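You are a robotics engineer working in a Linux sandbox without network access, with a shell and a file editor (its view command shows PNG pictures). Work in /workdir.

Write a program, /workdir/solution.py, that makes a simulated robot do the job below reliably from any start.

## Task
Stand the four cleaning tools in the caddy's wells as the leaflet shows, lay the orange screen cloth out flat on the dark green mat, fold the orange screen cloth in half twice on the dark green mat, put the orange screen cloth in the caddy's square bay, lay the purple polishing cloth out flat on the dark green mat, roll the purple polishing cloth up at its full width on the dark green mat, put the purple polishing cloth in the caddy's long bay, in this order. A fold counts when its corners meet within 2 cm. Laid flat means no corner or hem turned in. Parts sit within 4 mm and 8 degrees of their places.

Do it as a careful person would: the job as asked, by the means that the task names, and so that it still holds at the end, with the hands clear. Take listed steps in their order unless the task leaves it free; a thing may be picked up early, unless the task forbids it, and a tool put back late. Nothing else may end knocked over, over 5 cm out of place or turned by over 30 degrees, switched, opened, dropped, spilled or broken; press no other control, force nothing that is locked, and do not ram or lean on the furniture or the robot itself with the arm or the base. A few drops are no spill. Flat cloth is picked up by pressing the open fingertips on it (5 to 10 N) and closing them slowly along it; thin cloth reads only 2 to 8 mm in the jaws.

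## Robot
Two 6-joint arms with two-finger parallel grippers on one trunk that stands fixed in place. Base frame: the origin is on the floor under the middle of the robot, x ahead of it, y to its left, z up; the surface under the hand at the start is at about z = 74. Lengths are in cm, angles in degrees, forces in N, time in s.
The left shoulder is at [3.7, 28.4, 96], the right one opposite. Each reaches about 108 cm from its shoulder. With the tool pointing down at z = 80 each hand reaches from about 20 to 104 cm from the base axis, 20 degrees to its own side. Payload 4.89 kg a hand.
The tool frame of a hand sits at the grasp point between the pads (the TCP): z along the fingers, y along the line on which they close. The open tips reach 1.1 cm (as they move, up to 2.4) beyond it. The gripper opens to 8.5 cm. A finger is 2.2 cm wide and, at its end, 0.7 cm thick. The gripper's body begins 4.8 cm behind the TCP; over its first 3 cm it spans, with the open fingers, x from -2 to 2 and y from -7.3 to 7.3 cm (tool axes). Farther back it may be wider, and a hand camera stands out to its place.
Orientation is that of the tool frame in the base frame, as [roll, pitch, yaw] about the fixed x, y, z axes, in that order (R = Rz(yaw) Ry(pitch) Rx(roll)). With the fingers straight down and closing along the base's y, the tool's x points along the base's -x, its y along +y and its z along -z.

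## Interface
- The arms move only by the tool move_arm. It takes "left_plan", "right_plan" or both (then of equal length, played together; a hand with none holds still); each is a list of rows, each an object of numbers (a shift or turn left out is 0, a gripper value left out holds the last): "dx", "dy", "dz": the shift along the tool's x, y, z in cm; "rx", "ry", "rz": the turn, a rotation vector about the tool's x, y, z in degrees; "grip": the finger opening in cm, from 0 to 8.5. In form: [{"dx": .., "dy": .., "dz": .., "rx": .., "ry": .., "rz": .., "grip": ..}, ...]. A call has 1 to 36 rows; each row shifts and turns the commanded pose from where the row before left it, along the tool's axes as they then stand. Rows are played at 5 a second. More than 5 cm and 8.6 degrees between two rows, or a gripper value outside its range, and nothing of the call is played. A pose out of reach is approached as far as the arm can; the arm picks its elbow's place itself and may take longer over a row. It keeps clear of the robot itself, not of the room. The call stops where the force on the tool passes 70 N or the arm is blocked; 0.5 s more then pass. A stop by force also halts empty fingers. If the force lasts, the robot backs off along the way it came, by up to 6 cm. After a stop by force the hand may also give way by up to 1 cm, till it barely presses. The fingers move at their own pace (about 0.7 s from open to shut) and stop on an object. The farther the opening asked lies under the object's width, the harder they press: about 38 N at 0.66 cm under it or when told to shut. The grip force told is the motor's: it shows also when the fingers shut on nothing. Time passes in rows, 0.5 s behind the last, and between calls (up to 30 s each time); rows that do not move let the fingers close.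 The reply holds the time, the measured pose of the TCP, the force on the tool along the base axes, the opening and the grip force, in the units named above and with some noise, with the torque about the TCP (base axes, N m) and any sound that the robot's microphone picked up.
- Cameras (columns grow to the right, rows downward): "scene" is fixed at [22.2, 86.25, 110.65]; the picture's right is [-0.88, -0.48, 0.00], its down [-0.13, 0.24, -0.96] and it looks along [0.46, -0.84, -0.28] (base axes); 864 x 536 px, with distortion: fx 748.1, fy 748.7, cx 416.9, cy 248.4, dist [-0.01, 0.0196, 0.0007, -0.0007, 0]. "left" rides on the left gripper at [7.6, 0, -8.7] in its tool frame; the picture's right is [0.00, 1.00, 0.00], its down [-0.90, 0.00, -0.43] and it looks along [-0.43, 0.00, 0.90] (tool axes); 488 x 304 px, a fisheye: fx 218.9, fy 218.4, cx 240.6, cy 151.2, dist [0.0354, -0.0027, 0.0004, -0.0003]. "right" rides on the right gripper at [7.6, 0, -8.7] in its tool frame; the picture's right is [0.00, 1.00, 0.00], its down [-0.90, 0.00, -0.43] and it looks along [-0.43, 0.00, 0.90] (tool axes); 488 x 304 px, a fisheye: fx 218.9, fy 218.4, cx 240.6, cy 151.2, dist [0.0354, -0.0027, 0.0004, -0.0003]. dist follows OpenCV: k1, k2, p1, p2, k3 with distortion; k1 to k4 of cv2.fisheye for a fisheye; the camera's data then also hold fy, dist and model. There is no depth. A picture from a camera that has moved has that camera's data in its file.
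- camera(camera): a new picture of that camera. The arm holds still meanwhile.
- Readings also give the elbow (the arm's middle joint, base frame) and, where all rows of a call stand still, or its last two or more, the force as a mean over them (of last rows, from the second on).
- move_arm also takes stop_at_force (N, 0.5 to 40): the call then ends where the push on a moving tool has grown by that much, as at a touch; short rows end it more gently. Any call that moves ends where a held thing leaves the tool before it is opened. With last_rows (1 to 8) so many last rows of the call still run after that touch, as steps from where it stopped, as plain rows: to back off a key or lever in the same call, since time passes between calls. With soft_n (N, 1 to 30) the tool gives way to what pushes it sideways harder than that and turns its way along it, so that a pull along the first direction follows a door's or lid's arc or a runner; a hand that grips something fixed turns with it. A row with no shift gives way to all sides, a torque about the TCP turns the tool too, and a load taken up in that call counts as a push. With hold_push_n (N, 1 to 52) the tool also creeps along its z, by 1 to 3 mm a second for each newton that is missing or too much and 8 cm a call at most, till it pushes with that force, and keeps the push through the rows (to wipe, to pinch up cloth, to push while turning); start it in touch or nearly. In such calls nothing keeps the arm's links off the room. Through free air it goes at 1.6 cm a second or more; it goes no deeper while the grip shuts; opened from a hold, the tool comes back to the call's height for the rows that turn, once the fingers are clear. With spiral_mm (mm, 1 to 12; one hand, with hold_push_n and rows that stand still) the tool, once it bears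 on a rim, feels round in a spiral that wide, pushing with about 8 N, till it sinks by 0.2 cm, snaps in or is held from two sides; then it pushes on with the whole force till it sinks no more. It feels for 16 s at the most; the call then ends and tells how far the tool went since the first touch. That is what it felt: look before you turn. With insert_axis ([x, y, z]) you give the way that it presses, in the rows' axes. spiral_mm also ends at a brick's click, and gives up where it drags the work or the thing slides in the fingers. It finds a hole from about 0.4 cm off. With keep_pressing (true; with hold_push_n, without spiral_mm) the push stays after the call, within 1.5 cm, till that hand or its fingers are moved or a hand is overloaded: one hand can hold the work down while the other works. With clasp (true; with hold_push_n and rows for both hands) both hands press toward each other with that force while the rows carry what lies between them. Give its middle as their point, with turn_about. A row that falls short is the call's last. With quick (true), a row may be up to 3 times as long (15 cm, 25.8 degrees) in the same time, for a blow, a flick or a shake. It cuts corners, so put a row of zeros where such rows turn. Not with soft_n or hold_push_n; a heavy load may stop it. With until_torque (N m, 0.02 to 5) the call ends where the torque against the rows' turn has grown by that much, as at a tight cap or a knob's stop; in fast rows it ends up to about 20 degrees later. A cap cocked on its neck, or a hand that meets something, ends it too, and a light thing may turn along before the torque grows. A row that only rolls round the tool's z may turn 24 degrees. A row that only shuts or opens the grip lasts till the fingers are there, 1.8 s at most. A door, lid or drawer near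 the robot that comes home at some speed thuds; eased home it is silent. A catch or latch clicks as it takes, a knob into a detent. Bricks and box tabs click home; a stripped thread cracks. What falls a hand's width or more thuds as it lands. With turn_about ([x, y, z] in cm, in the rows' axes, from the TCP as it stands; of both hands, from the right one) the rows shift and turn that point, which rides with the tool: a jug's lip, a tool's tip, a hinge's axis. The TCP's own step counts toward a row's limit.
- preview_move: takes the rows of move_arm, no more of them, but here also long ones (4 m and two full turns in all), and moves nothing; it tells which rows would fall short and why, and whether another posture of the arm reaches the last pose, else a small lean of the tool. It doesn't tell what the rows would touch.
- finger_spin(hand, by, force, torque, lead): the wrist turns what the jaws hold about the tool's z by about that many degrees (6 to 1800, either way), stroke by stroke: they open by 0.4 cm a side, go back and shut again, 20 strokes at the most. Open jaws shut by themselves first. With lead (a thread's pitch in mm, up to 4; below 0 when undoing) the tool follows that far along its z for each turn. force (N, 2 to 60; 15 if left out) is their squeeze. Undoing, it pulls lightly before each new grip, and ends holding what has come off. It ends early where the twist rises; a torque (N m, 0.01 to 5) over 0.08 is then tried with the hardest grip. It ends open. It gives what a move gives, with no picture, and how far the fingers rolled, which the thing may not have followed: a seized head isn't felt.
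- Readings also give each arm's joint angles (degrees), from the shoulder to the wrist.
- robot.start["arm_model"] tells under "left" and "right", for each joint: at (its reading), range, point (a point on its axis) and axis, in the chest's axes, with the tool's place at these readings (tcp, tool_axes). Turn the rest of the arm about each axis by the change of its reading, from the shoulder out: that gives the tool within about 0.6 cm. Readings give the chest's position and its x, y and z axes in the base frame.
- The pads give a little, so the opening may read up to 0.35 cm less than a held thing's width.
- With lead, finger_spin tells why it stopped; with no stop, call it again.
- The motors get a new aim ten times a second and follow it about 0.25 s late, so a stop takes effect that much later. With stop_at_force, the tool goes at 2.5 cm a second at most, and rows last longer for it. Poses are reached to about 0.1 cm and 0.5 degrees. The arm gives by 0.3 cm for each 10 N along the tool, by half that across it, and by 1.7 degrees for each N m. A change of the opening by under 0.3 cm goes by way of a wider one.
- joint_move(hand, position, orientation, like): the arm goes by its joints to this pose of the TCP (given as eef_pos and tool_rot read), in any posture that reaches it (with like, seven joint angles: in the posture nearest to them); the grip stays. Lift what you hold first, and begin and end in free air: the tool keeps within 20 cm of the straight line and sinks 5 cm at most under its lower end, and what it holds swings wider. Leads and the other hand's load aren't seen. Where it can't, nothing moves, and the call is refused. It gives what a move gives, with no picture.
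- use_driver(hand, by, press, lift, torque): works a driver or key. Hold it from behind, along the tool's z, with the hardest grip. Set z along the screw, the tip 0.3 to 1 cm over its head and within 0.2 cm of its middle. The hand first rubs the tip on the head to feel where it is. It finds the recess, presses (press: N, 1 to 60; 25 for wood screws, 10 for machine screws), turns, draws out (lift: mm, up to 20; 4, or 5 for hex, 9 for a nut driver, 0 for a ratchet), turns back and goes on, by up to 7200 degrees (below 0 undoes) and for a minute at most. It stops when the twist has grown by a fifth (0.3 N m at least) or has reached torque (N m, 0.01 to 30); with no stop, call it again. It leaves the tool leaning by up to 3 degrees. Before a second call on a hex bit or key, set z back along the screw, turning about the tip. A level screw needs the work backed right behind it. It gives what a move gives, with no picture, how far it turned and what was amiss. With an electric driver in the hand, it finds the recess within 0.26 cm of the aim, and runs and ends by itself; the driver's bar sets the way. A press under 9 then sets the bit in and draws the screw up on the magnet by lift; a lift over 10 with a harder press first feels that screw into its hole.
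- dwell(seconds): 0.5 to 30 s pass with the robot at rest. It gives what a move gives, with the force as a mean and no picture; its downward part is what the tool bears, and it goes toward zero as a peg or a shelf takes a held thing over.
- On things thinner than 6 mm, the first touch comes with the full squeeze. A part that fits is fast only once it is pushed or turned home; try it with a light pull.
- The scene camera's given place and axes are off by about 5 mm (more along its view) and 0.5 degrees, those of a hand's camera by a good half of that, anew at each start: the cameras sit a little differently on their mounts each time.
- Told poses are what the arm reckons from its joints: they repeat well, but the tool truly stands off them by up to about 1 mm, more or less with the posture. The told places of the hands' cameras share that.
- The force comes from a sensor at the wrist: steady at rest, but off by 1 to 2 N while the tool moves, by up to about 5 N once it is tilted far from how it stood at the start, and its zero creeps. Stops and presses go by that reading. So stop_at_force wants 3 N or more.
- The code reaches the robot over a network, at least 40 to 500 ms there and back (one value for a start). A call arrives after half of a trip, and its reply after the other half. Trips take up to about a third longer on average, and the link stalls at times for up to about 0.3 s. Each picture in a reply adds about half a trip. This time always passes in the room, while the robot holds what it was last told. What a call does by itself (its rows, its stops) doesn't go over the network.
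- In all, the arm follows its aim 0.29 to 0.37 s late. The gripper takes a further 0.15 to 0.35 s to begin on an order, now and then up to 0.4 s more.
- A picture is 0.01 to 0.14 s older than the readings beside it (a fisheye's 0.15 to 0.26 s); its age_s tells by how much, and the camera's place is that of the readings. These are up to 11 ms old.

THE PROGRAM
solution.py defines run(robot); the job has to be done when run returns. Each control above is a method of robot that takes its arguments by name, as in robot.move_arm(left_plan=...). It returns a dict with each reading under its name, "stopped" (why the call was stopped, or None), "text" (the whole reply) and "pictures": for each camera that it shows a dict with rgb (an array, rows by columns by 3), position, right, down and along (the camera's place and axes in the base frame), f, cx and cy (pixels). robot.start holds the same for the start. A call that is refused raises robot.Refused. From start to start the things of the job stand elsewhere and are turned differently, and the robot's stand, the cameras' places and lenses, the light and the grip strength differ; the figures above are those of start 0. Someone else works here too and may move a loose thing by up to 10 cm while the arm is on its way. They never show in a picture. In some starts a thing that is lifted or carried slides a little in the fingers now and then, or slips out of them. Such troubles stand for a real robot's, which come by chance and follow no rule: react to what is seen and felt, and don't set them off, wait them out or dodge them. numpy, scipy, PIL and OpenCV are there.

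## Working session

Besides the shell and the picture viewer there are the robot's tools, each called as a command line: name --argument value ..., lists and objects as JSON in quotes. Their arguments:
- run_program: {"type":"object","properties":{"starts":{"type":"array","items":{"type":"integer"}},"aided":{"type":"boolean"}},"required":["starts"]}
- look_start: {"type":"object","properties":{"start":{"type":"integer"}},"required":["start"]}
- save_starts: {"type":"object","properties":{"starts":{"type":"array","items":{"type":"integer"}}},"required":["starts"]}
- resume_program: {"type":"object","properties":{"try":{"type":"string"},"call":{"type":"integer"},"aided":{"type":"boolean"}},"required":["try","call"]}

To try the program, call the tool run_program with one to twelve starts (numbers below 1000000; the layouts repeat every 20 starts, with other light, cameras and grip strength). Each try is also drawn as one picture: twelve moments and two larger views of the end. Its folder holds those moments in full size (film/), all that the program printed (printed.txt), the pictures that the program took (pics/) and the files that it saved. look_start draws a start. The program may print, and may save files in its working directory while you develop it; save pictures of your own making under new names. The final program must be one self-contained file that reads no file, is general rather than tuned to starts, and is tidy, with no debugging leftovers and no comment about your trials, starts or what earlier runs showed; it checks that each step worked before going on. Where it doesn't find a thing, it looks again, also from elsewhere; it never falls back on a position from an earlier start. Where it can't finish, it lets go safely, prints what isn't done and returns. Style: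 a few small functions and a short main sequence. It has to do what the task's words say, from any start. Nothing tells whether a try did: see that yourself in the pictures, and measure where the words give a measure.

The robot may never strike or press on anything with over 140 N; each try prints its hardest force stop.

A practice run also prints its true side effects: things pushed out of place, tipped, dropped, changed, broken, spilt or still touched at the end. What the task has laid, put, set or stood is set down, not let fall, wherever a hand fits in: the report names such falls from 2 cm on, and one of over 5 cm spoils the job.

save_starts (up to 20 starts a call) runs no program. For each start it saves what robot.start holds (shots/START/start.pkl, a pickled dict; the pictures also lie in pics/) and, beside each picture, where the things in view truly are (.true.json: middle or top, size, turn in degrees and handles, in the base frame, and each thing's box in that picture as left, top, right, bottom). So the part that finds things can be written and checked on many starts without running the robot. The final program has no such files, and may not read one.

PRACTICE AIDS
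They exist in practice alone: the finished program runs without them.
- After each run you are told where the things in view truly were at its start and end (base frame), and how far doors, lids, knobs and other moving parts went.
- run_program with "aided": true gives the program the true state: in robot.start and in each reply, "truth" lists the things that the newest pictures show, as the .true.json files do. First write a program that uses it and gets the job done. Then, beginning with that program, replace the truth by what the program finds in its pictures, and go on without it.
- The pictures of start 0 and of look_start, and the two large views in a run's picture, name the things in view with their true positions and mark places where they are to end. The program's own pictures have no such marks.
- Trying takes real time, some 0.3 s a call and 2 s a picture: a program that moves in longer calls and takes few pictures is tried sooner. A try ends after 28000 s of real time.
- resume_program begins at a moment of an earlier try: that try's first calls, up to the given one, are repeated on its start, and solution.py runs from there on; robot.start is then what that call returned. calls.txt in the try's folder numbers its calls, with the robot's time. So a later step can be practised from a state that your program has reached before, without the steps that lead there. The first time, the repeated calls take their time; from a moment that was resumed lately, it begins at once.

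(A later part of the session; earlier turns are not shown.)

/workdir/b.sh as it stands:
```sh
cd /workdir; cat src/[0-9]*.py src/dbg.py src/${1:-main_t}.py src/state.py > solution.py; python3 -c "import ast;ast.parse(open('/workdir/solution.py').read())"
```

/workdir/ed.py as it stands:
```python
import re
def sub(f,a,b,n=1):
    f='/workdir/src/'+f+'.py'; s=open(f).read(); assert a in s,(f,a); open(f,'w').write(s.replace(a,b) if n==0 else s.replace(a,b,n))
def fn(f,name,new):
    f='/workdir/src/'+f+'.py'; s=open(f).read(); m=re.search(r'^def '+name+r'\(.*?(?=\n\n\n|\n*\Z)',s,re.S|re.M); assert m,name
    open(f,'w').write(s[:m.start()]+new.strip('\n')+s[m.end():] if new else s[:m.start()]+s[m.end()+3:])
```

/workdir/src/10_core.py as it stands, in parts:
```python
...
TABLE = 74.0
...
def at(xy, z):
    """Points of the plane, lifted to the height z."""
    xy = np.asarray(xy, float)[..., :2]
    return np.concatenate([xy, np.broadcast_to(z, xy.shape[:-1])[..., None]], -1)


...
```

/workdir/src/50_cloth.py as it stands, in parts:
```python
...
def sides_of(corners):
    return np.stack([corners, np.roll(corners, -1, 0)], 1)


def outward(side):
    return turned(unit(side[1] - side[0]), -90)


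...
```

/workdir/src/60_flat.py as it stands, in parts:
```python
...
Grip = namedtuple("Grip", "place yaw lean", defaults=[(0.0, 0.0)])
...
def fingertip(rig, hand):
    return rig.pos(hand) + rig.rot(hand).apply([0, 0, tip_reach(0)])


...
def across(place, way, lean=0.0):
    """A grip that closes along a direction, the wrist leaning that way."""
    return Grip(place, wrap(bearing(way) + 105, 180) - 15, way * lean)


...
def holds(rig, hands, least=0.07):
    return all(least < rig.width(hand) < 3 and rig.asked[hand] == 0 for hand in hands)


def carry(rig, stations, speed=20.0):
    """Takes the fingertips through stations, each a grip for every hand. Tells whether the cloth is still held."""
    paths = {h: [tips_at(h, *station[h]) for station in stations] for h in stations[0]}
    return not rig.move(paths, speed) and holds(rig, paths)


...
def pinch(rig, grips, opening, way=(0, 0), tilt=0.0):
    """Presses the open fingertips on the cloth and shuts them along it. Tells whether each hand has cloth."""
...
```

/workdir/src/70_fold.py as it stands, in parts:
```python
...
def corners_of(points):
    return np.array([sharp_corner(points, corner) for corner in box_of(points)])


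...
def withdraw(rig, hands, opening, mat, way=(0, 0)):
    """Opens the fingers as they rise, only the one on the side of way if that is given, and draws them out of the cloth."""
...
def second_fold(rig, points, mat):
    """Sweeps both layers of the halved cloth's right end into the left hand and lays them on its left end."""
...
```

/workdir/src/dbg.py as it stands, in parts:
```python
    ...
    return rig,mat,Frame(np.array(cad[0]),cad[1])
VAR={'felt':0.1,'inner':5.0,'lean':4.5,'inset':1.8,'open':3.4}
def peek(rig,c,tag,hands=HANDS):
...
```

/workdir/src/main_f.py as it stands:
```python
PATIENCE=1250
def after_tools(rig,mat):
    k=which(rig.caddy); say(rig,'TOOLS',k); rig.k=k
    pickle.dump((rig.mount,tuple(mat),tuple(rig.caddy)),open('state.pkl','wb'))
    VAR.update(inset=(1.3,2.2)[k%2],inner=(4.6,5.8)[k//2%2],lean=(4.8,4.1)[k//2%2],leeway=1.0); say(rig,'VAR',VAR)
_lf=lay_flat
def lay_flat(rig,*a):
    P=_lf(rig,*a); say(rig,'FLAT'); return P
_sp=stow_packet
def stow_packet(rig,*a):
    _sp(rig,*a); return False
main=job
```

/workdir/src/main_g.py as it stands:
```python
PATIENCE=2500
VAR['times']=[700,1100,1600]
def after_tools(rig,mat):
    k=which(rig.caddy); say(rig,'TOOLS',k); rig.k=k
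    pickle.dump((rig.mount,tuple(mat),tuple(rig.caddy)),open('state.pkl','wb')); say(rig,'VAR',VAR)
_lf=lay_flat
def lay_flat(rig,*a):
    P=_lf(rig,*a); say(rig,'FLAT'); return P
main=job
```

View /workdir/v/a.png

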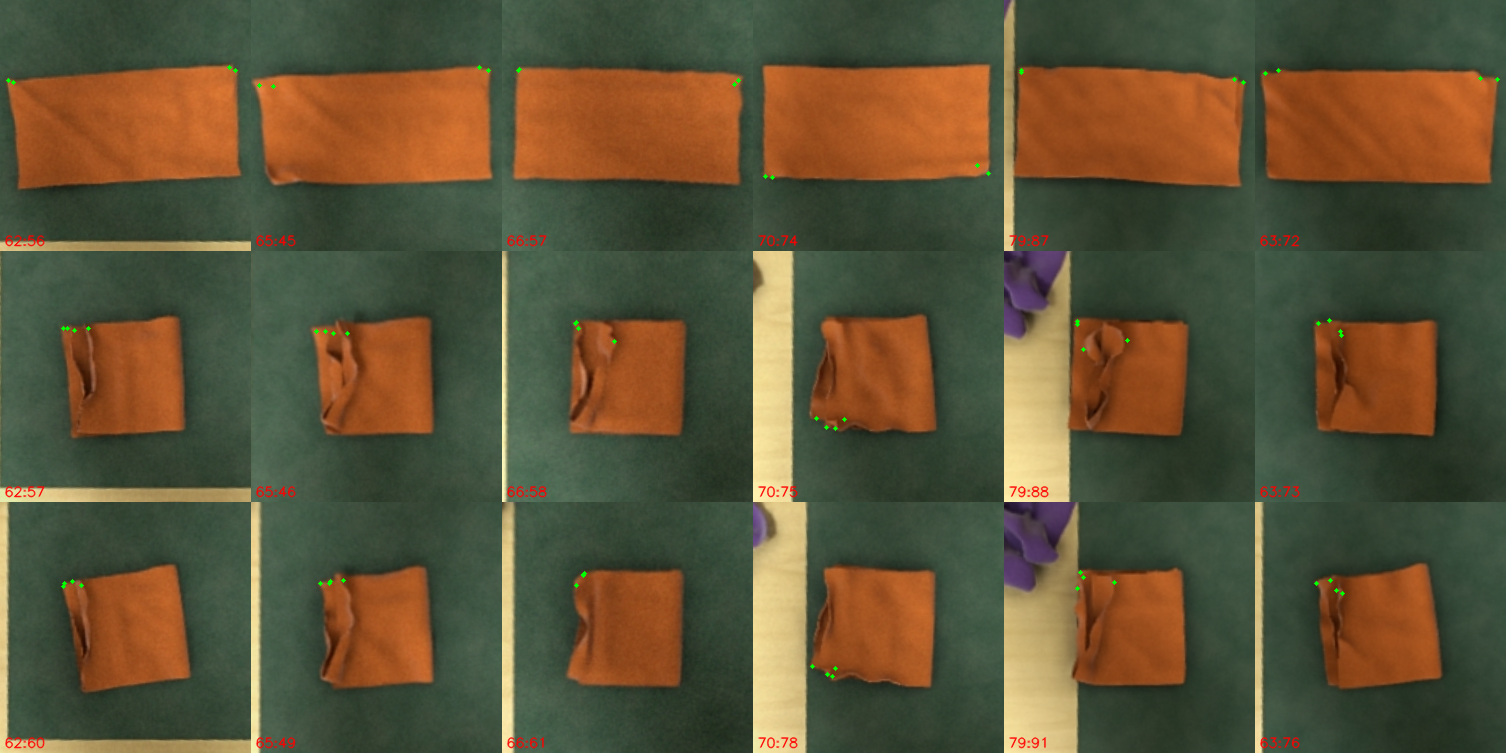

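```bash
cd /workdir && ls old runs | head -150 | tr '\n' ' '; echo; cat ly.py | head -30; python3 ly.py 035 2>&1 | cut -c1-170 | head -70
```

```text
old: src028 src030 src035 src036 src044 src048 src057 src060  runs: 002_start0 003_start0 003_start12 003_start19 003_start5 004_start1 004_start14 004_start16 004_start17 004_start6 004_start9 005_start0 005_start11 005_start2 005_start3 005_start5 005_start7 006_start0 006_start3 006_start4 006_start9 007_start0 007_start10 007_start4 007_start8 008_start0 008_start10 008_start4 008_start8 009_start0 010_start0 010_start10 010_start13 010_start4 010_start8 011_start0 011_start10 011_start15 011_start4 011_start8 012_start0 012_start10 012_start15 012_start4 012_start8 013_start0 013_start10 013_start13 013_start15 013_start4 013_start8 014_start8 015_start0 016_start8 017_start0 018_start8 019_start0 020_start8 021_start0 022_start8 023_start0 024_start8 025_start0 026_start8 027_start0 028_start0 028_start1 028_start10 028_start11 028_start2 028_start3 028_start4 028_start5 028_start6 028_start7 028_start8 028_start9 029_start8 030_start10 030_start11 030_start12 030_start13 030_start14 030_start15 030_start16 030_start17 030_start18 030_start19 030_start8 030_start9 031_start0 031_start1 031_start2 031_start3 031_start4 031_start5 031_start6 031_start7 032_start11 033_start11 034_start11 035_start0 035_start1 035_start10 035_start11 035_start2 035_start3 035_start4 035_start5 035_start6 035_start7 035_start8 035_start9 036_start0 036_start1 036_start11 036_start12 036_start13 036_start14 036_start15 036_start16 036_start17 036_start18 036_start19 036_start5 037_start14 038_start14 039_start14 040_start18 041_start18 042_start18 043_start18 044_start18 045_start14 046_start14 047_start14 048_start21 048_start22 048_start23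 
import sys,re
from dev import *
S=lib()
# ly.py RUN : corners by layer relative to the bottom corner, through fold 1, fold 2, pats and bay
for run in sorted(glob.glob(f'runs/{sys.argv[1]}_*'),key=lambda d:int(d.split('start')[1])):
  A={}
  for m in re.finditer(r'p(\d+)\] (?:(?:ACT|SNAP) (\S+)|(FLAT))',open(run+'/log.txt').read()): A[int(m[1])-1]=m[2] or m[3]
  order=None
  for l in looks(run):
    t=tru(l).get(S.ORANGE.name); tag=A.get(l['n'])
    if not t or l['cloth']!=S.ORANGE.name: continue
    K=np.array(t['own_corners'])
    if tag=='FLAT':
        c=K.mean(0); order=[int(np.argmax((K-c)[:,:2]@d)) for d in ((-1,1),(1,1),(1,-1),(-1,-1))]; print('--',run[-7:],l['n']); NL=K[order[0]]
    if order and tag in sys.argv[2].split(','):
        K=K[order]; f=lambda v:'('+','.join(f'{x:.1f}' for x in v)+')'
        if S.dist(K[0],K[2])>20: print('  ',tag,'L',f(K[1]-K[0]),'R',f(K[2]-K[3]))
        else: print('  ',tag,'moved',f(K[0]-NL) if tag!='bay' else '',*[f(K[i]-K[0]) for i in (1,2,3)])
-- _start1 66
Traceback (most recent call last):
  File "/workdir/ly.py", line 15, in <module>
    if order and tag in sys.argv[2].split(','):
                        ~~~~~~~~^^^
IndexError: list index out of range
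```

```bash
cd /workdir && python3 ly.py 035 folded,fold | grep -v '^--' | cut -c1-120; grep -n -A16 "def second_fold" old/src035/70_fold.py; python3 lc.py 057 folded | cut -c1-110 | head -60
```

```text
   folded L (0.9,-0.5,-0.8) R (0.3,-0.4,0.0)
   folded moved (3.3,0.5,0.2) (0.6,-0.4,-0.4) (0.1,0.2,0.6) (0.0,0.3,0.2)
   folded L (4.4,1.2,0.1) R (2.0,2.8,-0.4)
   folded moved (0.8,0.7,0.0) (4.7,1.2,0.0) (0.2,-15.9,1.0) (1.0,0.9,0.6)
   folded L (-1.0,3.4,-1.0) R (-2.6,1.0,0.2)
   folded L (-1.0,3.4,-1.1) R (-2.5,0.0,-0.3)
   folded L (-1.0,3.4,-1.1) R (-1.2,-0.2,-1.8)
   folded L (-1.0,3.4,-1.1) R (-1.4,0.0,-1.8)
   folded L (-0.6,-0.7,0.2) R (-3.4,1.0,-0.1)
   folded moved (-1.8,0.6,-1.6) (-0.5,-0.2,0.0) (2.4,4.8,1.1) (-0.8,-12.9,0.0)
   folded L (-1.1,0.0,0.7) R (-3.5,-0.5,-0.2)
   folded moved (-1.2,-0.1,-0.2) (-0.9,0.5,0.2) (-1.9,0.3,1.1) (1.6,0.2,0.6)
   folded L (0.7,0.7,1.1) R (-0.3,1.2,0.3)
   folded moved (0.0,-0.2,0.0) (0.4,0.9,0.4) (0.8,0.7,1.1) (1.2,1.6,1.5)
   folded L (0.4,0.0,-0.5) R (0.7,-1.3,-0.2)
   folded moved (3.3,-0.1,0.0) (0.3,-0.1,-0.2) (-0.4,2.4,-0.2) (-0.9,1.9,-0.2)
   folded L (0.3,0.0,1.0) R (-0.8,0.1,0.4)
   folded moved (-0.6,0.2,-0.1) (0.2,0.1,0.3) (1.2,1.2,0.2) (-5.3,-12.7,0.2)
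   folded L (-3.4,-0.6,1.1) R (-2.0,1.0,1.3)
   folded L (-3.4,-0.6,1.1) R (-2.4,0.4,0.6)
   folded moved (1.6,1.7,-0.9) (-3.8,0.4,0.1) (-3.0,0.5,0.1) (-1.2,-0.4,0.8)
   folded L (-0.5,-0.1,0.8) R (0.1,0.2,1.3)
   folded moved (0.0,0.1,0.0) (-0.3,0.3,0.3) (-0.1,0.5,0.4) (-0.3,0.0,1.3)
   folded L (0.5,0.8,-0.1) R (0.2,-0.4,-0.1)
   folded moved (3.0,-0.2,0.0) (0.3,0.5,0.0) (0.0,2.9,1.0) (0.3,3.0,0.8)
   folded L (-2.8,-1.8,0.1) R (-0.3,-0.4,0.1)
   folded L (-2.8,-1.9,0.2) R (-0.5,-1.0,-0.1)
   folded moved (0.9,0.3,0.0) (-2.9,-1.5,0.0) (-3.5,1.5,0.8) (-3.6,-1.7,0.2)
   folded L (0.2,-0.2,1.5) R (-0.1,0.5,0.5)
   folded moved (-1.1,-0.1,0.0) (-0.1,0.1,0.3) (-0.1,1.2,0.6) (0.1,1.3,0.8)
   folded L (1.3,-1.4,-0.9) R (0.1,0.9,-0.9)
   folded moved (2.9,-0.4,0.0) (1.1,0.6,0.0) (0.7,0.1,2.0) (0.3,2.3,0.0)
   folded L (0.1,2.2,-0.9) R (-0.1,0.1,-1.1)
   folded moved (3.2,1.3,-1.0) (0.3,0.8,0.1) (1.0,2.6,-0.1) (-0.4,1.5,-0.1)
   folded L (-0.6,-0.3,1.5) R (-1.3,0.0,0.7)
   folded moved (-1.6,-0.3,0.0) (-0.6,-0.2,1.6) (1.6,5.0,0.2) (-1.9,-13.4,0.0)
   folded L (-0.4,-0.1,0.9) R (-0.2,0.3,0.0)
   folded moved (-1.2,0.2,-0.7) (-0.4,0.0,0.2) (-1.4,1.8,0.3) (-2.0,1.1,0.4)
   folded L (0.2,1.4,-0.6) R (0.3,-0.1,-0.6)
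   folded moved (3.4,0.6,0.0) (0.1,0.6,-0.3) (0.7,2.9,0.4) (0.6,2.9,-0.3)
   folded L (-0.4,-0.3,0.3) R (-0.1,-0.2,1.2)
   folded moved (0.3,0.2,0.0) (-0.3,-0.2,0.3) (-0.6,0.1,0.4) (0.7,0.5,1.9)
   folded L (0.3,0.3,-0.1) R (0.7,0.7,-0.1)
   folded moved (3.1,-0.3,0.2) (0.4,0.4,-0.2) (0.9,1.1,0.6) (-0.1,1.0,0.2)
74:def second_fold(rig, corners, mat):
75-    """Lays the halved cloth's right half on the left one."""
76-    sides = sides_of(corners)
77-    done, out = fold_over(rig, sides[3], sides[1], {"left": 0.38}, 0.3), outward(sides[1])
78-    withdraw(rig, ["left"], 3, mat)
79-    snap(rig, ORANGE, 'set')  #DEV
80-    for along in (4.5, 1.1) if done else ():
81-        pat(rig, {"left": across(corners[2] - out * 0.5 - turned(out, 90) * along, out)}, out * 4, 1.0)
82-        snap(rig, ORANGE, 'pat')  #DEV
83-
84-
85-def fold_twice(rig, points, mat):
86-    """Folds the flat cloth in half and in half again. Gives the packet's outline, or None if it is untidy."""
87-    size = ORANGE.size
88-    for fold, halved in ((first_fold, (HALF, 2 * HALF)), (second_fold, (HALF, HALF))):
89-        for _ in range(3):
90-            fold(rig, np.array([sharp_corner(points, corner) for corner in box_of(points)]), mat)Traceback (most recent call last):
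  File "/workdir/lc.py", line 22, in <module>
    G=F[order]; head=f"{run[-2:]} in{var['inset']} diag {S.dist(G[1],G[3])-S.dist(G[0],G[2]):.1f}"
                                     ~~~^^^^^^^^^
KeyError: 'inset'
```

```bash
cd /workdir && sed -n 28,73p old/src035/70_fold.py; cat old/src035/main_f.py; grep -n -A14 "^def slide_fingers\|^def pinch" old/src035/60_flat.py; grep -n -A16 "def second_fold" old/src044/70_fold.py; sed -i "s/var\['inset'\]/var and var.get('inset')/" lc.py; python3 lc.py 057 folded | cut -c1-100 | head -60
```

```text
def is_roll(points):
    thickness, width = extent(box_of(points))
    return thickness < 8.2 and abs(width - PURPLE.size[1] - 1) < 3.2


def withdraw(rig, hands, opening, mat):
    """Opens the fingers as they rise, and draws them back out of the cloth."""
    if max(fingertip(rig, h)[2] for h in hands) > TABLE + 5:
        return put_down(rig, hands, mat)
    rig.move({h: [Pose(rig.pos(h) + UP * opening * 0.35, grip=opening), Pose(), Pose(),
                  Pose(rig.pos(h) + UP * opening * 0.5 + rig.rot(h).apply([0, 0, -3.5]))] for h in hands}, speed=6)
    lift_off(rig, hands, 8)


def fold_over(rig, side, target, shares, least):
    """Sweeps a side of the cloth into the fingers, at some shares of its length, and brings it onto the opposite side."""
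    def grips_on(edge, shift, lean=0.0):
        return {h: across(edge[0] + share * (edge[1] - edge[0]) + out * shift, out, lean) for h, share in shares.items()}

    out, hem, way = outward(side), VAR['hem'], dist(side.mean(0), target.mean(0))
    if pinch(rig, grips_on(side, (0.8 - hem) / 2, 8 * least), hem + 0.8, out) and holds(rig, shares, least):
        starts = {h: fingertip(rig, h)[:2] for h in shares}
        arc = ((0, 1.5), (0.15, 0.2 * way), (0.4, 0.33 * way), (0.6, 0.33 * way), (0.95, 0.16 * way), (1, 1.0))
        return carry(rig, [{h: Grip(at(starts[h] + (g.place - starts[h]) * s, TABLE + height), g.yaw, -out * 48 * s)
                            for h, g in grips_on(target[::-1], hem - 0.2).items()} for s, height in arc], speed=8)


def first_fold(rig, corners, mat):
    """Lays the flat cloth's far half on the near one."""
    sides = sides_of(corners)
    if VAR['ridge']:
        crease = (sides[0][::-1] + sides[2]) / 2
        grips = pair_of_grips(*crease + np.outer([3.5, -3.5], unit(crease[1] - crease[0])))
        if pinch(rig, grips, 3.4):
            way = ((0, 14.5), (-15, 13.5), (-6, 9.5), (0, 5), (2, 1.0))
            carry(rig, [raised(shifted(grips, outward(sides[0]) * x), height) for x, height in way], speed=10)
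        return withdraw(rig, HANDS, 3, mat)
    done = fold_over(rig, sides[0], sides[2], {"left": 0.88, "right": 0.12}, 0.12)
    withdraw(rig, HANDS, 3, mat)
    snap(rig, ORANGE, 'set')  #DEV
    if done:
        out = outward(sides[2])
        pat(rig, pair_of_grips(*sides[2] - out + np.outer([2, -2], turned(out, 90))), out * 4, 0.7)


PATIENCE=1300; FOLD_SLACK[0]=3
def after_tools(rig,mat):
    k=which(rig.caddy); VAR.update(ridge=k%2,off=k//2%2,rub=(4,7)[k//4%2]); say(rig,'TOOLS',k,VAR)
    pickle.dump((rig.mount,tuple(mat),tuple(rig.caddy)),open('state.pkl','wb'))
_lf=lay_flat
def lay_flat(rig,*a):
    P=_lf(rig,*a); say(rig,'FLAT'); return P
main=job
85:def slide_fingers(rig, hands, way, opening, force):
86-    """Opens or shuts the fingers along the cloth. Only the finger on the side of way moves, or both if that is zero."""
87-    start = max(map(rig.width, hands))
88-    grips = np.pad(np.linspace(min(start, OPEN), opening, int(2.8 * abs(opening - start)) + 2), 3, "edge")
89-    steps = np.roll(np.diff(grips, prepend=grips[0]), 1) / 2
90-    sinks = np.maximum(-np.diff(tip_reach(grips), prepend=tip_reach(grips[0])), 0.002)
91-    sides = {h: rig.rot(h).inv().apply(at(way, 0))[1] for h in hands}
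92-    return rig.play({h: [{"dy": float(step * side), "dz": float(sink), "grip": float(grip)}
93-                         for step, sink, grip in zip(steps, sinks, grips)] for h, side in sides.items()}, hold_push_n=force)
94-
95-
96:def pinch(rig, grips, opening, way=(0, 0)):
97-    """Presses the open fingertips on the cloth and shuts them along it. Tells whether each hand has cloth."""
98-    if not touch(rig, grips, opening):
99-        return False
100-    if slide_fingers(rig, grips, way, 0, 7):
101-        slide_fingers(rig, grips, way, 0, 7)
102-    say(rig, 'pinched', [rig.width(h) for h in grips], [round(float(fingertip(rig,h)[2]-74),2) for h in grips])  #DEV
103-    return holds(rig, grips, 0.12)
104-
105-
106-def pick_up(rig, grips):
107-    """Pinches up the top layer alone: narrowly at first, then wider with a hand that got nothing."""
108-    for opening in (3.1, 3.7, 4.6):
109-        pinch(rig, grips, opening)
110-        grips = {h: grip for h, grip in grips.items() if not holds(rig, [h], 0.12)}
60:def second_fold(rig, sides, mat):
61-    out = unit(outward(sides[1]) - outward(sides[3]) + 2 * turned(outward(sides[2]), -90))
62-    fold(rig, {"left": across(sides.mean((0, 1)), out)}, VAR['open'], out, VAR['tilt'], mat)
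63-
64-
65-def fold_twice(rig, points, mat):
66-    """Folds the flat cloth in half and in half again. Gives the packet's outline, or None if it is untidy."""
67-    size = ORANGE.size
68-    for halve, halved in ((first_fold, (HALF, 2 * HALF)), (second_fold, (HALF, HALF))):
69-        for _ in range(3):
70-            halve(rig, sides_of(np.array([sharp_corner(points, corner) for corner in box_of(points)])), mat)
71-            points = find_cloth(rig, ORANGE, mat, middle_of(points))
72-            say(rig, 'ACT', 'folded', extent(box_of(points)), gaps(points, box_of(points)), tfold(rig))  #DEV
73-            if not folded_to(points, size, 2.5):
74-                break
75-        if not folded_to(points, halved, FOLD_SLACK[0]):
76-            return None
40 inNone diag 2.2 44 L (-0.5,0.5,0.3) R (-0.3,1.1,0.5)
   45 fold (-0.5,0.5,0.1) (-0.6,-0.9,0.2) (-0.3,-0.7,0.6) 1.4/1.4 [0.67]
40 inNone diag 1.5 77 L (0.8,1.9,0.6) R (-1.3,1.7,0.5)
   78 fold (0.6,1.6,0.4) (2.2,-0.9,-0.1) (2.0,0.1,1.2) 3.0/3.0 [0.31]
45 inNone diag 2.9 45 L (-1.0,1.4,0.0) R (0.5,0.9,0.2)
   46 fold (-1.0,1.5,0.0) (-0.6,1.6,2.9) (-0.4,0.7,2.2) 1.8/3.4 [0.31]
45 inNone diag 0.3 72 L (-0.2,0.1,0.0) R (-0.3,0.7,1.1)
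   73 fold (-0.2,-0.1,0.0) (1.0,-3.8,2.7) (0.7,-5.7,3.5) 5.7/6.7 [0.44]
49 inNone diag 0.8 46 L (1.7,1.7,0.1) R (-0.6,1.5,1.6)
   47 fold (1.4,1.4,-0.6) (1.4,0.4,0.0) (1.8,-0.3,1.8) 2.0/3.0 [0.33]
49 inNone diag 0.8 76 L (0.3,0.4,0.1) R (0.1,1.0,1.2)
   77 fold (0.4,0.4,0.1) (1.4,-0.4,0.4) (0.9,-0.3,1.6) 1.5/1.9 [0.96]
51 inNone diag 1.0 49 L (1.4,1.6,-0.3) R (-0.7,1.8,-0.1)
   50 fold (1.3,1.4,-0.4) (1.5,0.4,0.1) (0.8,0.0,0.3) 1.9/2.0 [0.85]
51 inNone diag 1.0 70 L (0.0,1.0,0.1) R (-1.1,1.1,-0.6)
   71 fold (0.1,0.8,0.0) (0.7,0.7,1.3) (2.0,0.7,1.3) 2.1/2.5 [0.45]
51 inNone diag 1.7 98 L (1.4,0.3,0.1) R (1.1,-0.1,0.6)
   99 fold (1.4,0.4,0.0) (0.6,1.0,0.9) (-0.5,-2.0,1.8) 3.2/3.6 [0.35]
52 inNone diag 1.4 48 L (-0.2,0.8,0.1) R (-0.6,1.1,0.7)
   49 fold (-0.2,0.8,0.3) (0.4,-0.8,0.4) (0.9,-0.6,2.2) 1.8/2.6 [0.4]
52 inNone diag 0.3 71 L (-0.2,-0.2,0.2) R (0.4,0.7,1.7)
   72 fold (-0.2,-0.2,0.0) (-0.5,-1.0,0.0) (-0.6,-1.7,1.7) 1.8/2.5 [0.56]
53 inNone diag 1.2 50 L (-1.9,3.7,0.0) R (-0.7,1.4,0.1)
53 inNone diag 0.0 87 L (0.0,0.0,0.0) R (0.0,0.0,0.0)
53 inNone diag -0.9 95 L (-0.3,-0.8,-0.1) R (1.5,-1.7,0.7)
   96 fold (-0.4,-1.1,0.0) (1.3,1.4,0.5) (0.8,-2.7,1.9) 4.1/4.4 [0.44]
54 inNone diag 0.3 51 L (0.0,-1.1,1.2) R (1.7,-0.7,0.8)
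   52 fold (-0.2,-0.9,0.9) (4.2,-0.2,1.0) (0.6,-1.8,0.5) 4.5/4.5 [0.53]
54 inNone diag 1.1 83 L (-0.2,0.7,0.5) R (-0.4,0.5,0.1)
   84 fold (-0.1,0.4,1.3) (0.8,-1.7,3.5) (0.1,-6.0,2.6) 6.4/6.5 [1.21]
54 inNone diag 0.1 110 L (-2.1,-2.1,0.9) R (1.4,-1.5,0.2)
   111 fold (-2.2,-2.6,1.0) (0.1,-1.2,1.6) (-1.5,-3.7,1.4) 4.0/4.2 [0.41]
55 inNone diag 1.6 45 L (-0.5,0.4,0.6) R (0.3,0.8,-0.1)
   46 fold (-0.2,0.5,0.4) (-0.7,0.9,1.6) (-0.4,0.5,3.0) 1.1/3.1 [0.36]
55 inNone diag 2.6 68 L (-0.1,1.0,-0.1) R (0.2,2.0,2.5)
   69 fold (-0.0,0.8,0.1) (2.4,0.3,0.0) (1.0,0.8,2.1) 2.5/2.6 [0.43]
56 inNone diag 1.4 43 L (-0.6,-0.2,1.8) R (-0.2,0.2,0.1)
   44 fold (-0.7,-0.4,1.3) (-0.8,-0.6,1.7) (-1.0,-1.6,1.3) 1.9/2.3 [0.76]
56 inNone diag 1.1 73 L (1.4,1.7,-0.2) R (-0.4,1.0,0.5)
   74 fold (1.2,1.5,0.0) (0.5,0.3,1.9) (0.5,-0.7,2.2) 2.3/3.2 [0.32]
56 inNone diag 2.2 102 L (-1.7,0.6,0.4) R (0.4,1.4,1.4)
   103 fold (-1.7,0.6,0.5) (-0.2,-1.1,-0.2) (-1.3,-0.2,1.3) 2.3/2.4 [0.37]
59 inNone diag -0.1 46 L (-0.6,0.2,0.0) R (-0.2,-0.3,0.5)
   47 fold (-0.7,0.1,0.3) (-1.6,0.2,1.3) (-1.0,-2.7,2.5) 3.0/3.8 [0.33]
59 inNone diag 3.2 70 L (-0.0,0.7,0.8) R (0.6,1.7,1.9)
   71 fold (-0.0,0.5,0.6) (2.7,-0.5,0.5) (1.8,-0.9,3.3) 2.9/3.9 [0.39]
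59 inNone diag 1.5 97 L (-0.4,-0.1,0.9) R (1.1,1.2,1.1)
   98 fold (-0.3,-0.2,0.5) (-0.2,-0.4,0.6) (-1.2,-1.7,2.5) 2.1/3.3 [0.33]
```

```bash
cd /workdir && python3 ly.py 035 set,pat | grep -v ' L (' | sed 's/moved ([^)]*)//' | awk '/^--/{printf "\n%s %s:",$2,$3; next}{printf " | %s",$0}' | tr -s ' ' | grep set; grep -n "^VAR" old/src035/dbg.py
```

```text
_start1 66: | set (0.7,-0.3,-1.0) (0.4,-0.6,0.7) (0.2,0.0,0.2) | pat (0.6,-0.4,-0.4) (0.1,0.2,0.6) (0.0,0.3,0.2) | pat (0.6,-0.4,-0.4) (0.1,0.2,0.6) (0.0,0.3,0.2)
_start1 87: | set (4.5,1.2,0.0) (0.2,-16.9,1.2) (0.7,-0.2,0.8) | pat (4.5,1.2,0.0) (0.0,-15.9,1.0) (0.9,0.8,0.7) | pat (4.7,1.2,0.0) (0.2,-15.9,1.0) (1.0,0.9,0.6)
_start2 43: | set (-0.6,-0.5,0.0) (0.4,0.5,2.3) (-0.8,-17.5,0.0) | pat (-0.6,-0.3,0.0) (2.5,4.6,1.4) (-0.8,-12.9,0.0) | pat (-0.5,-0.2,0.0) (2.4,4.8,1.1) (-0.8,-12.9,0.0)
_start2 60: | set (-0.8,0.3,0.3) (-1.7,0.0,1.6) (1.8,-0.8,1.1) | pat (-0.9,0.4,0.2) (-1.7,0.0,1.6) (1.5,0.1,0.7) | pat (-0.9,0.5,0.2) (-1.9,0.3,1.1) (1.6,0.2,0.6)
_start2 87: | set (0.4,1.0,0.6) (1.1,0.4,1.7) (1.3,0.0,2.0) | pat (0.4,1.0,0.5) (0.9,0.6,1.4) (1.2,1.0,1.8) | pat (0.4,0.9,0.4) (0.8,0.7,1.1) (1.2,1.6,1.5)
_start3 64: | set (0.4,0.0,-0.1) (0.1,-0.4,2.2) (0.1,0.2,0.1) | pat (0.4,-0.1,-0.4) (-0.3,2.4,-0.2) (-0.9,1.7,-0.4) | pat (0.3,-0.1,-0.2) (-0.4,2.4,-0.2) (-0.9,1.9,-0.2)
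_start4 45: | set (0.4,0.1,0.9) (1.6,-0.2,1.0) (-3.6,-17.7,0.2) | pat (0.2,0.1,0.3) (1.2,1.1,0.2) (-5.3,-12.7,0.2) | pat (0.2,0.1,0.3) (1.2,1.2,0.2) (-5.3,-12.7,0.2)
_start4 67: | set (-3.6,-0.4,0.9) (-3.0,-0.7,1.1) (-0.8,-1.5,1.5) | pat (-3.7,-0.4,0.7) (-3.3,-0.6,0.7) (-1.3,-0.9,1.2) | pat (-3.8,0.4,0.1) (-3.0,0.5,0.1) (-1.2,-0.4,0.8)
_start4 100: | set (-0.3,0.2,0.3) (0.3,0.5,0.9) (0.2,-0.8,2.8) | pat (-0.3,0.3,0.3) (0.0,0.5,0.4) (-0.3,0.0,1.4) | pat (-0.3,0.3,0.3) (-0.1,0.5,0.4) (-0.3,0.0,1.3)
_start5 45: | set (0.4,0.7,0.0) (1.0,0.9,1.8) (0.6,1.4,1.3) | pat (0.3,0.5,0.0) (0.0,2.7,0.8) (0.3,2.9,0.9) | pat (0.3,0.5,0.0) (0.0,2.9,1.0) (0.3,3.0,0.8)
_start6 47: | set (-2.9,-1.5,0.0) (-2.8,1.1,1.4) (-3.0,-1.5,0.3) | pat (-2.9,-1.5,0.0) (-3.3,1.3,1.2) (-3.5,-1.7,0.2) | pat (-2.9,-1.5,0.0) (-3.5,1.5,0.8) (-3.6,-1.7,0.2)
_start6 73: | set (0.0,0.1,0.7) (-0.2,0.0,1.9) (0.2,-0.7,2.3) | pat (-0.1,0.1,0.4) (-0.1,1.1,0.8) (0.2,1.3,0.9) | pat (-0.1,0.1,0.3) (-0.1,1.2,0.6) (0.1,1.3,0.8)
_start7 52: | set (1.1,0.7,0.0) (1.6,-2.2,2.1) (1.0,2.1,0.0) | pat (1.1,0.6,0.0) (1.5,-0.3,2.3) (0.3,2.3,0.2) | pat (1.1,0.6,0.0) (0.7,0.1,2.0) (0.3,2.3,0.0)
_start7 74: | set (0.2,1.2,0.0) (0.8,-0.1,1.0) (-0.1,1.4,0.1) | pat (0.3,1.0,-0.1) (0.9,2.7,0.2) (-0.4,1.4,-0.2) | pat (0.3,0.8,0.1) (1.0,2.6,-0.1) (-0.4,1.5,-0.1)
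_start8 42: | set (-0.9,-0.4,1.4) (-0.8,-0.2,1.8) (-1.8,-17.7,0.0) | pat (-0.5,-0.2,1.6) (1.6,5.0,0.2) (-1.9,-13.4,0.0) | pat (-0.6,-0.2,1.6) (1.6,5.0,0.2) (-1.9,-13.4,0.0)
_start8 71: | set (-0.4,-0.1,0.3) (-0.4,0.8,1.1) (-0.1,0.1,1.3) | pat (-0.4,0.0,0.3) (-0.6,0.8,1.0) (-0.8,0.5,1.1) | pat (-0.4,0.0,0.2) (-1.4,1.8,0.3) (-2.0,1.1,0.4)
_start9 84: | set (0.0,0.9,-0.5) (0.7,0.1,1.6) (0.6,1.4,1.0) | pat (0.1,0.7,-0.3) (0.6,2.8,0.8) (0.6,3.0,-0.1) | pat (0.1,0.6,-0.3) (0.7,2.9,0.4) (0.6,2.9,-0.3)
start10 44: | set (-0.2,-0.2,0.3) (0.0,-0.1,0.4) (1.6,-1.6,2.4) | pat (-0.3,-0.2,0.3) (-0.5,0.0,0.5) (1.1,0.3,2.1) | pat (-0.3,-0.2,0.3) (-0.6,0.1,0.4) (0.7,0.5,1.9)
start11 43: | set (0.4,0.4,-0.2) (1.3,-0.8,1.6) (-0.1,0.7,1.1) | pat (0.4,0.4,-0.2) (1.1,1.0,0.6) (-0.1,1.0,0.2) | pat (0.4,0.4,-0.2) (0.9,1.1,0.6) (-0.1,1.0,0.2)
62:VAR={'hem':3.4,'off':0,'ridge':0,'rub':4}
```

```bash
cd /workdir && python3 - <<'E'
from ed import *
fn('70_fold','second_fold','''def second_fold(rig, points, mat):
    """Sweeps both layers of the halved cloth's right end into the left hand and lays them on its left end."""
    _, left, _, right = sides_of(corners_of(points) + rig.loose * 1.6)
    out, depth = outward(right), VAR['hem']
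    grip = across(right.mean(0) + out * (0.8 - depth) / 2, out, 3)
    if pinch(rig, {"left": grip}, depth + 0.8, out, 0.6) and holds(rig, ["left"], 0.26):
        start, goal = fingertip(rig, "left")[:2], left.mean(0) - outward(left) * (depth - 0.2) + rig.loose * 0.35
        carry(rig, [{"left": Grip(at(start + (goal - start) * s, TABLE + height), grip.yaw, -out * 52 * s)}
                    for s, height in ((0, 1.5), (0.15, 5.4), (0.4, 9), (0.62, 9), (0.95, 4.3), (1, 1.1))], speed=8)
    withdraw(rig, ["left"], 3, mat)
''')
E
sed -i "s/say(rig,'VAR',VAR)/VAR.update(hem=(3.6,4.3)[k%2]); say(rig,'VAR',VAR)/" src/main_g.py; sed -i "s/^VAR={'felt':0.1,/VAR={'hem':3.6,'felt':0.1,/" src/dbg.py
sh b.sh main_g && python3 t1.py 2>&1 | tail -12 | cut -c1-200
```

```text
open | hang 18.0 | 37.81  | lay | lay | lay | open | hang 18.0 | 34.86  | drag | stroke2 | stroke2 | reach 5.1 t 299
drag | stroke2 | stroke2 | unroll2 | reach -2.5 t 82
folded [13.53, 27.04] | folded [13.85, 13.97] | [0.0, 9.05]  | drawn [13.85, 13.97] | [0.0, 9.05]  | reach 3.2 t 109
reach -1.4 t 126
[0.0, 12.65]  | reach 0.7 t 58
[0.0, 12.65]  | reach 0.7 t 57
[0.0, 12.65]  | reach 0.7 t 56
bay [85.33, 45.35] | reach 0.3 t 115
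reach 0.3 t 124
reach 0.3 t 131
rolled [35.79, 24.67] | reach 6.1 t 192
```

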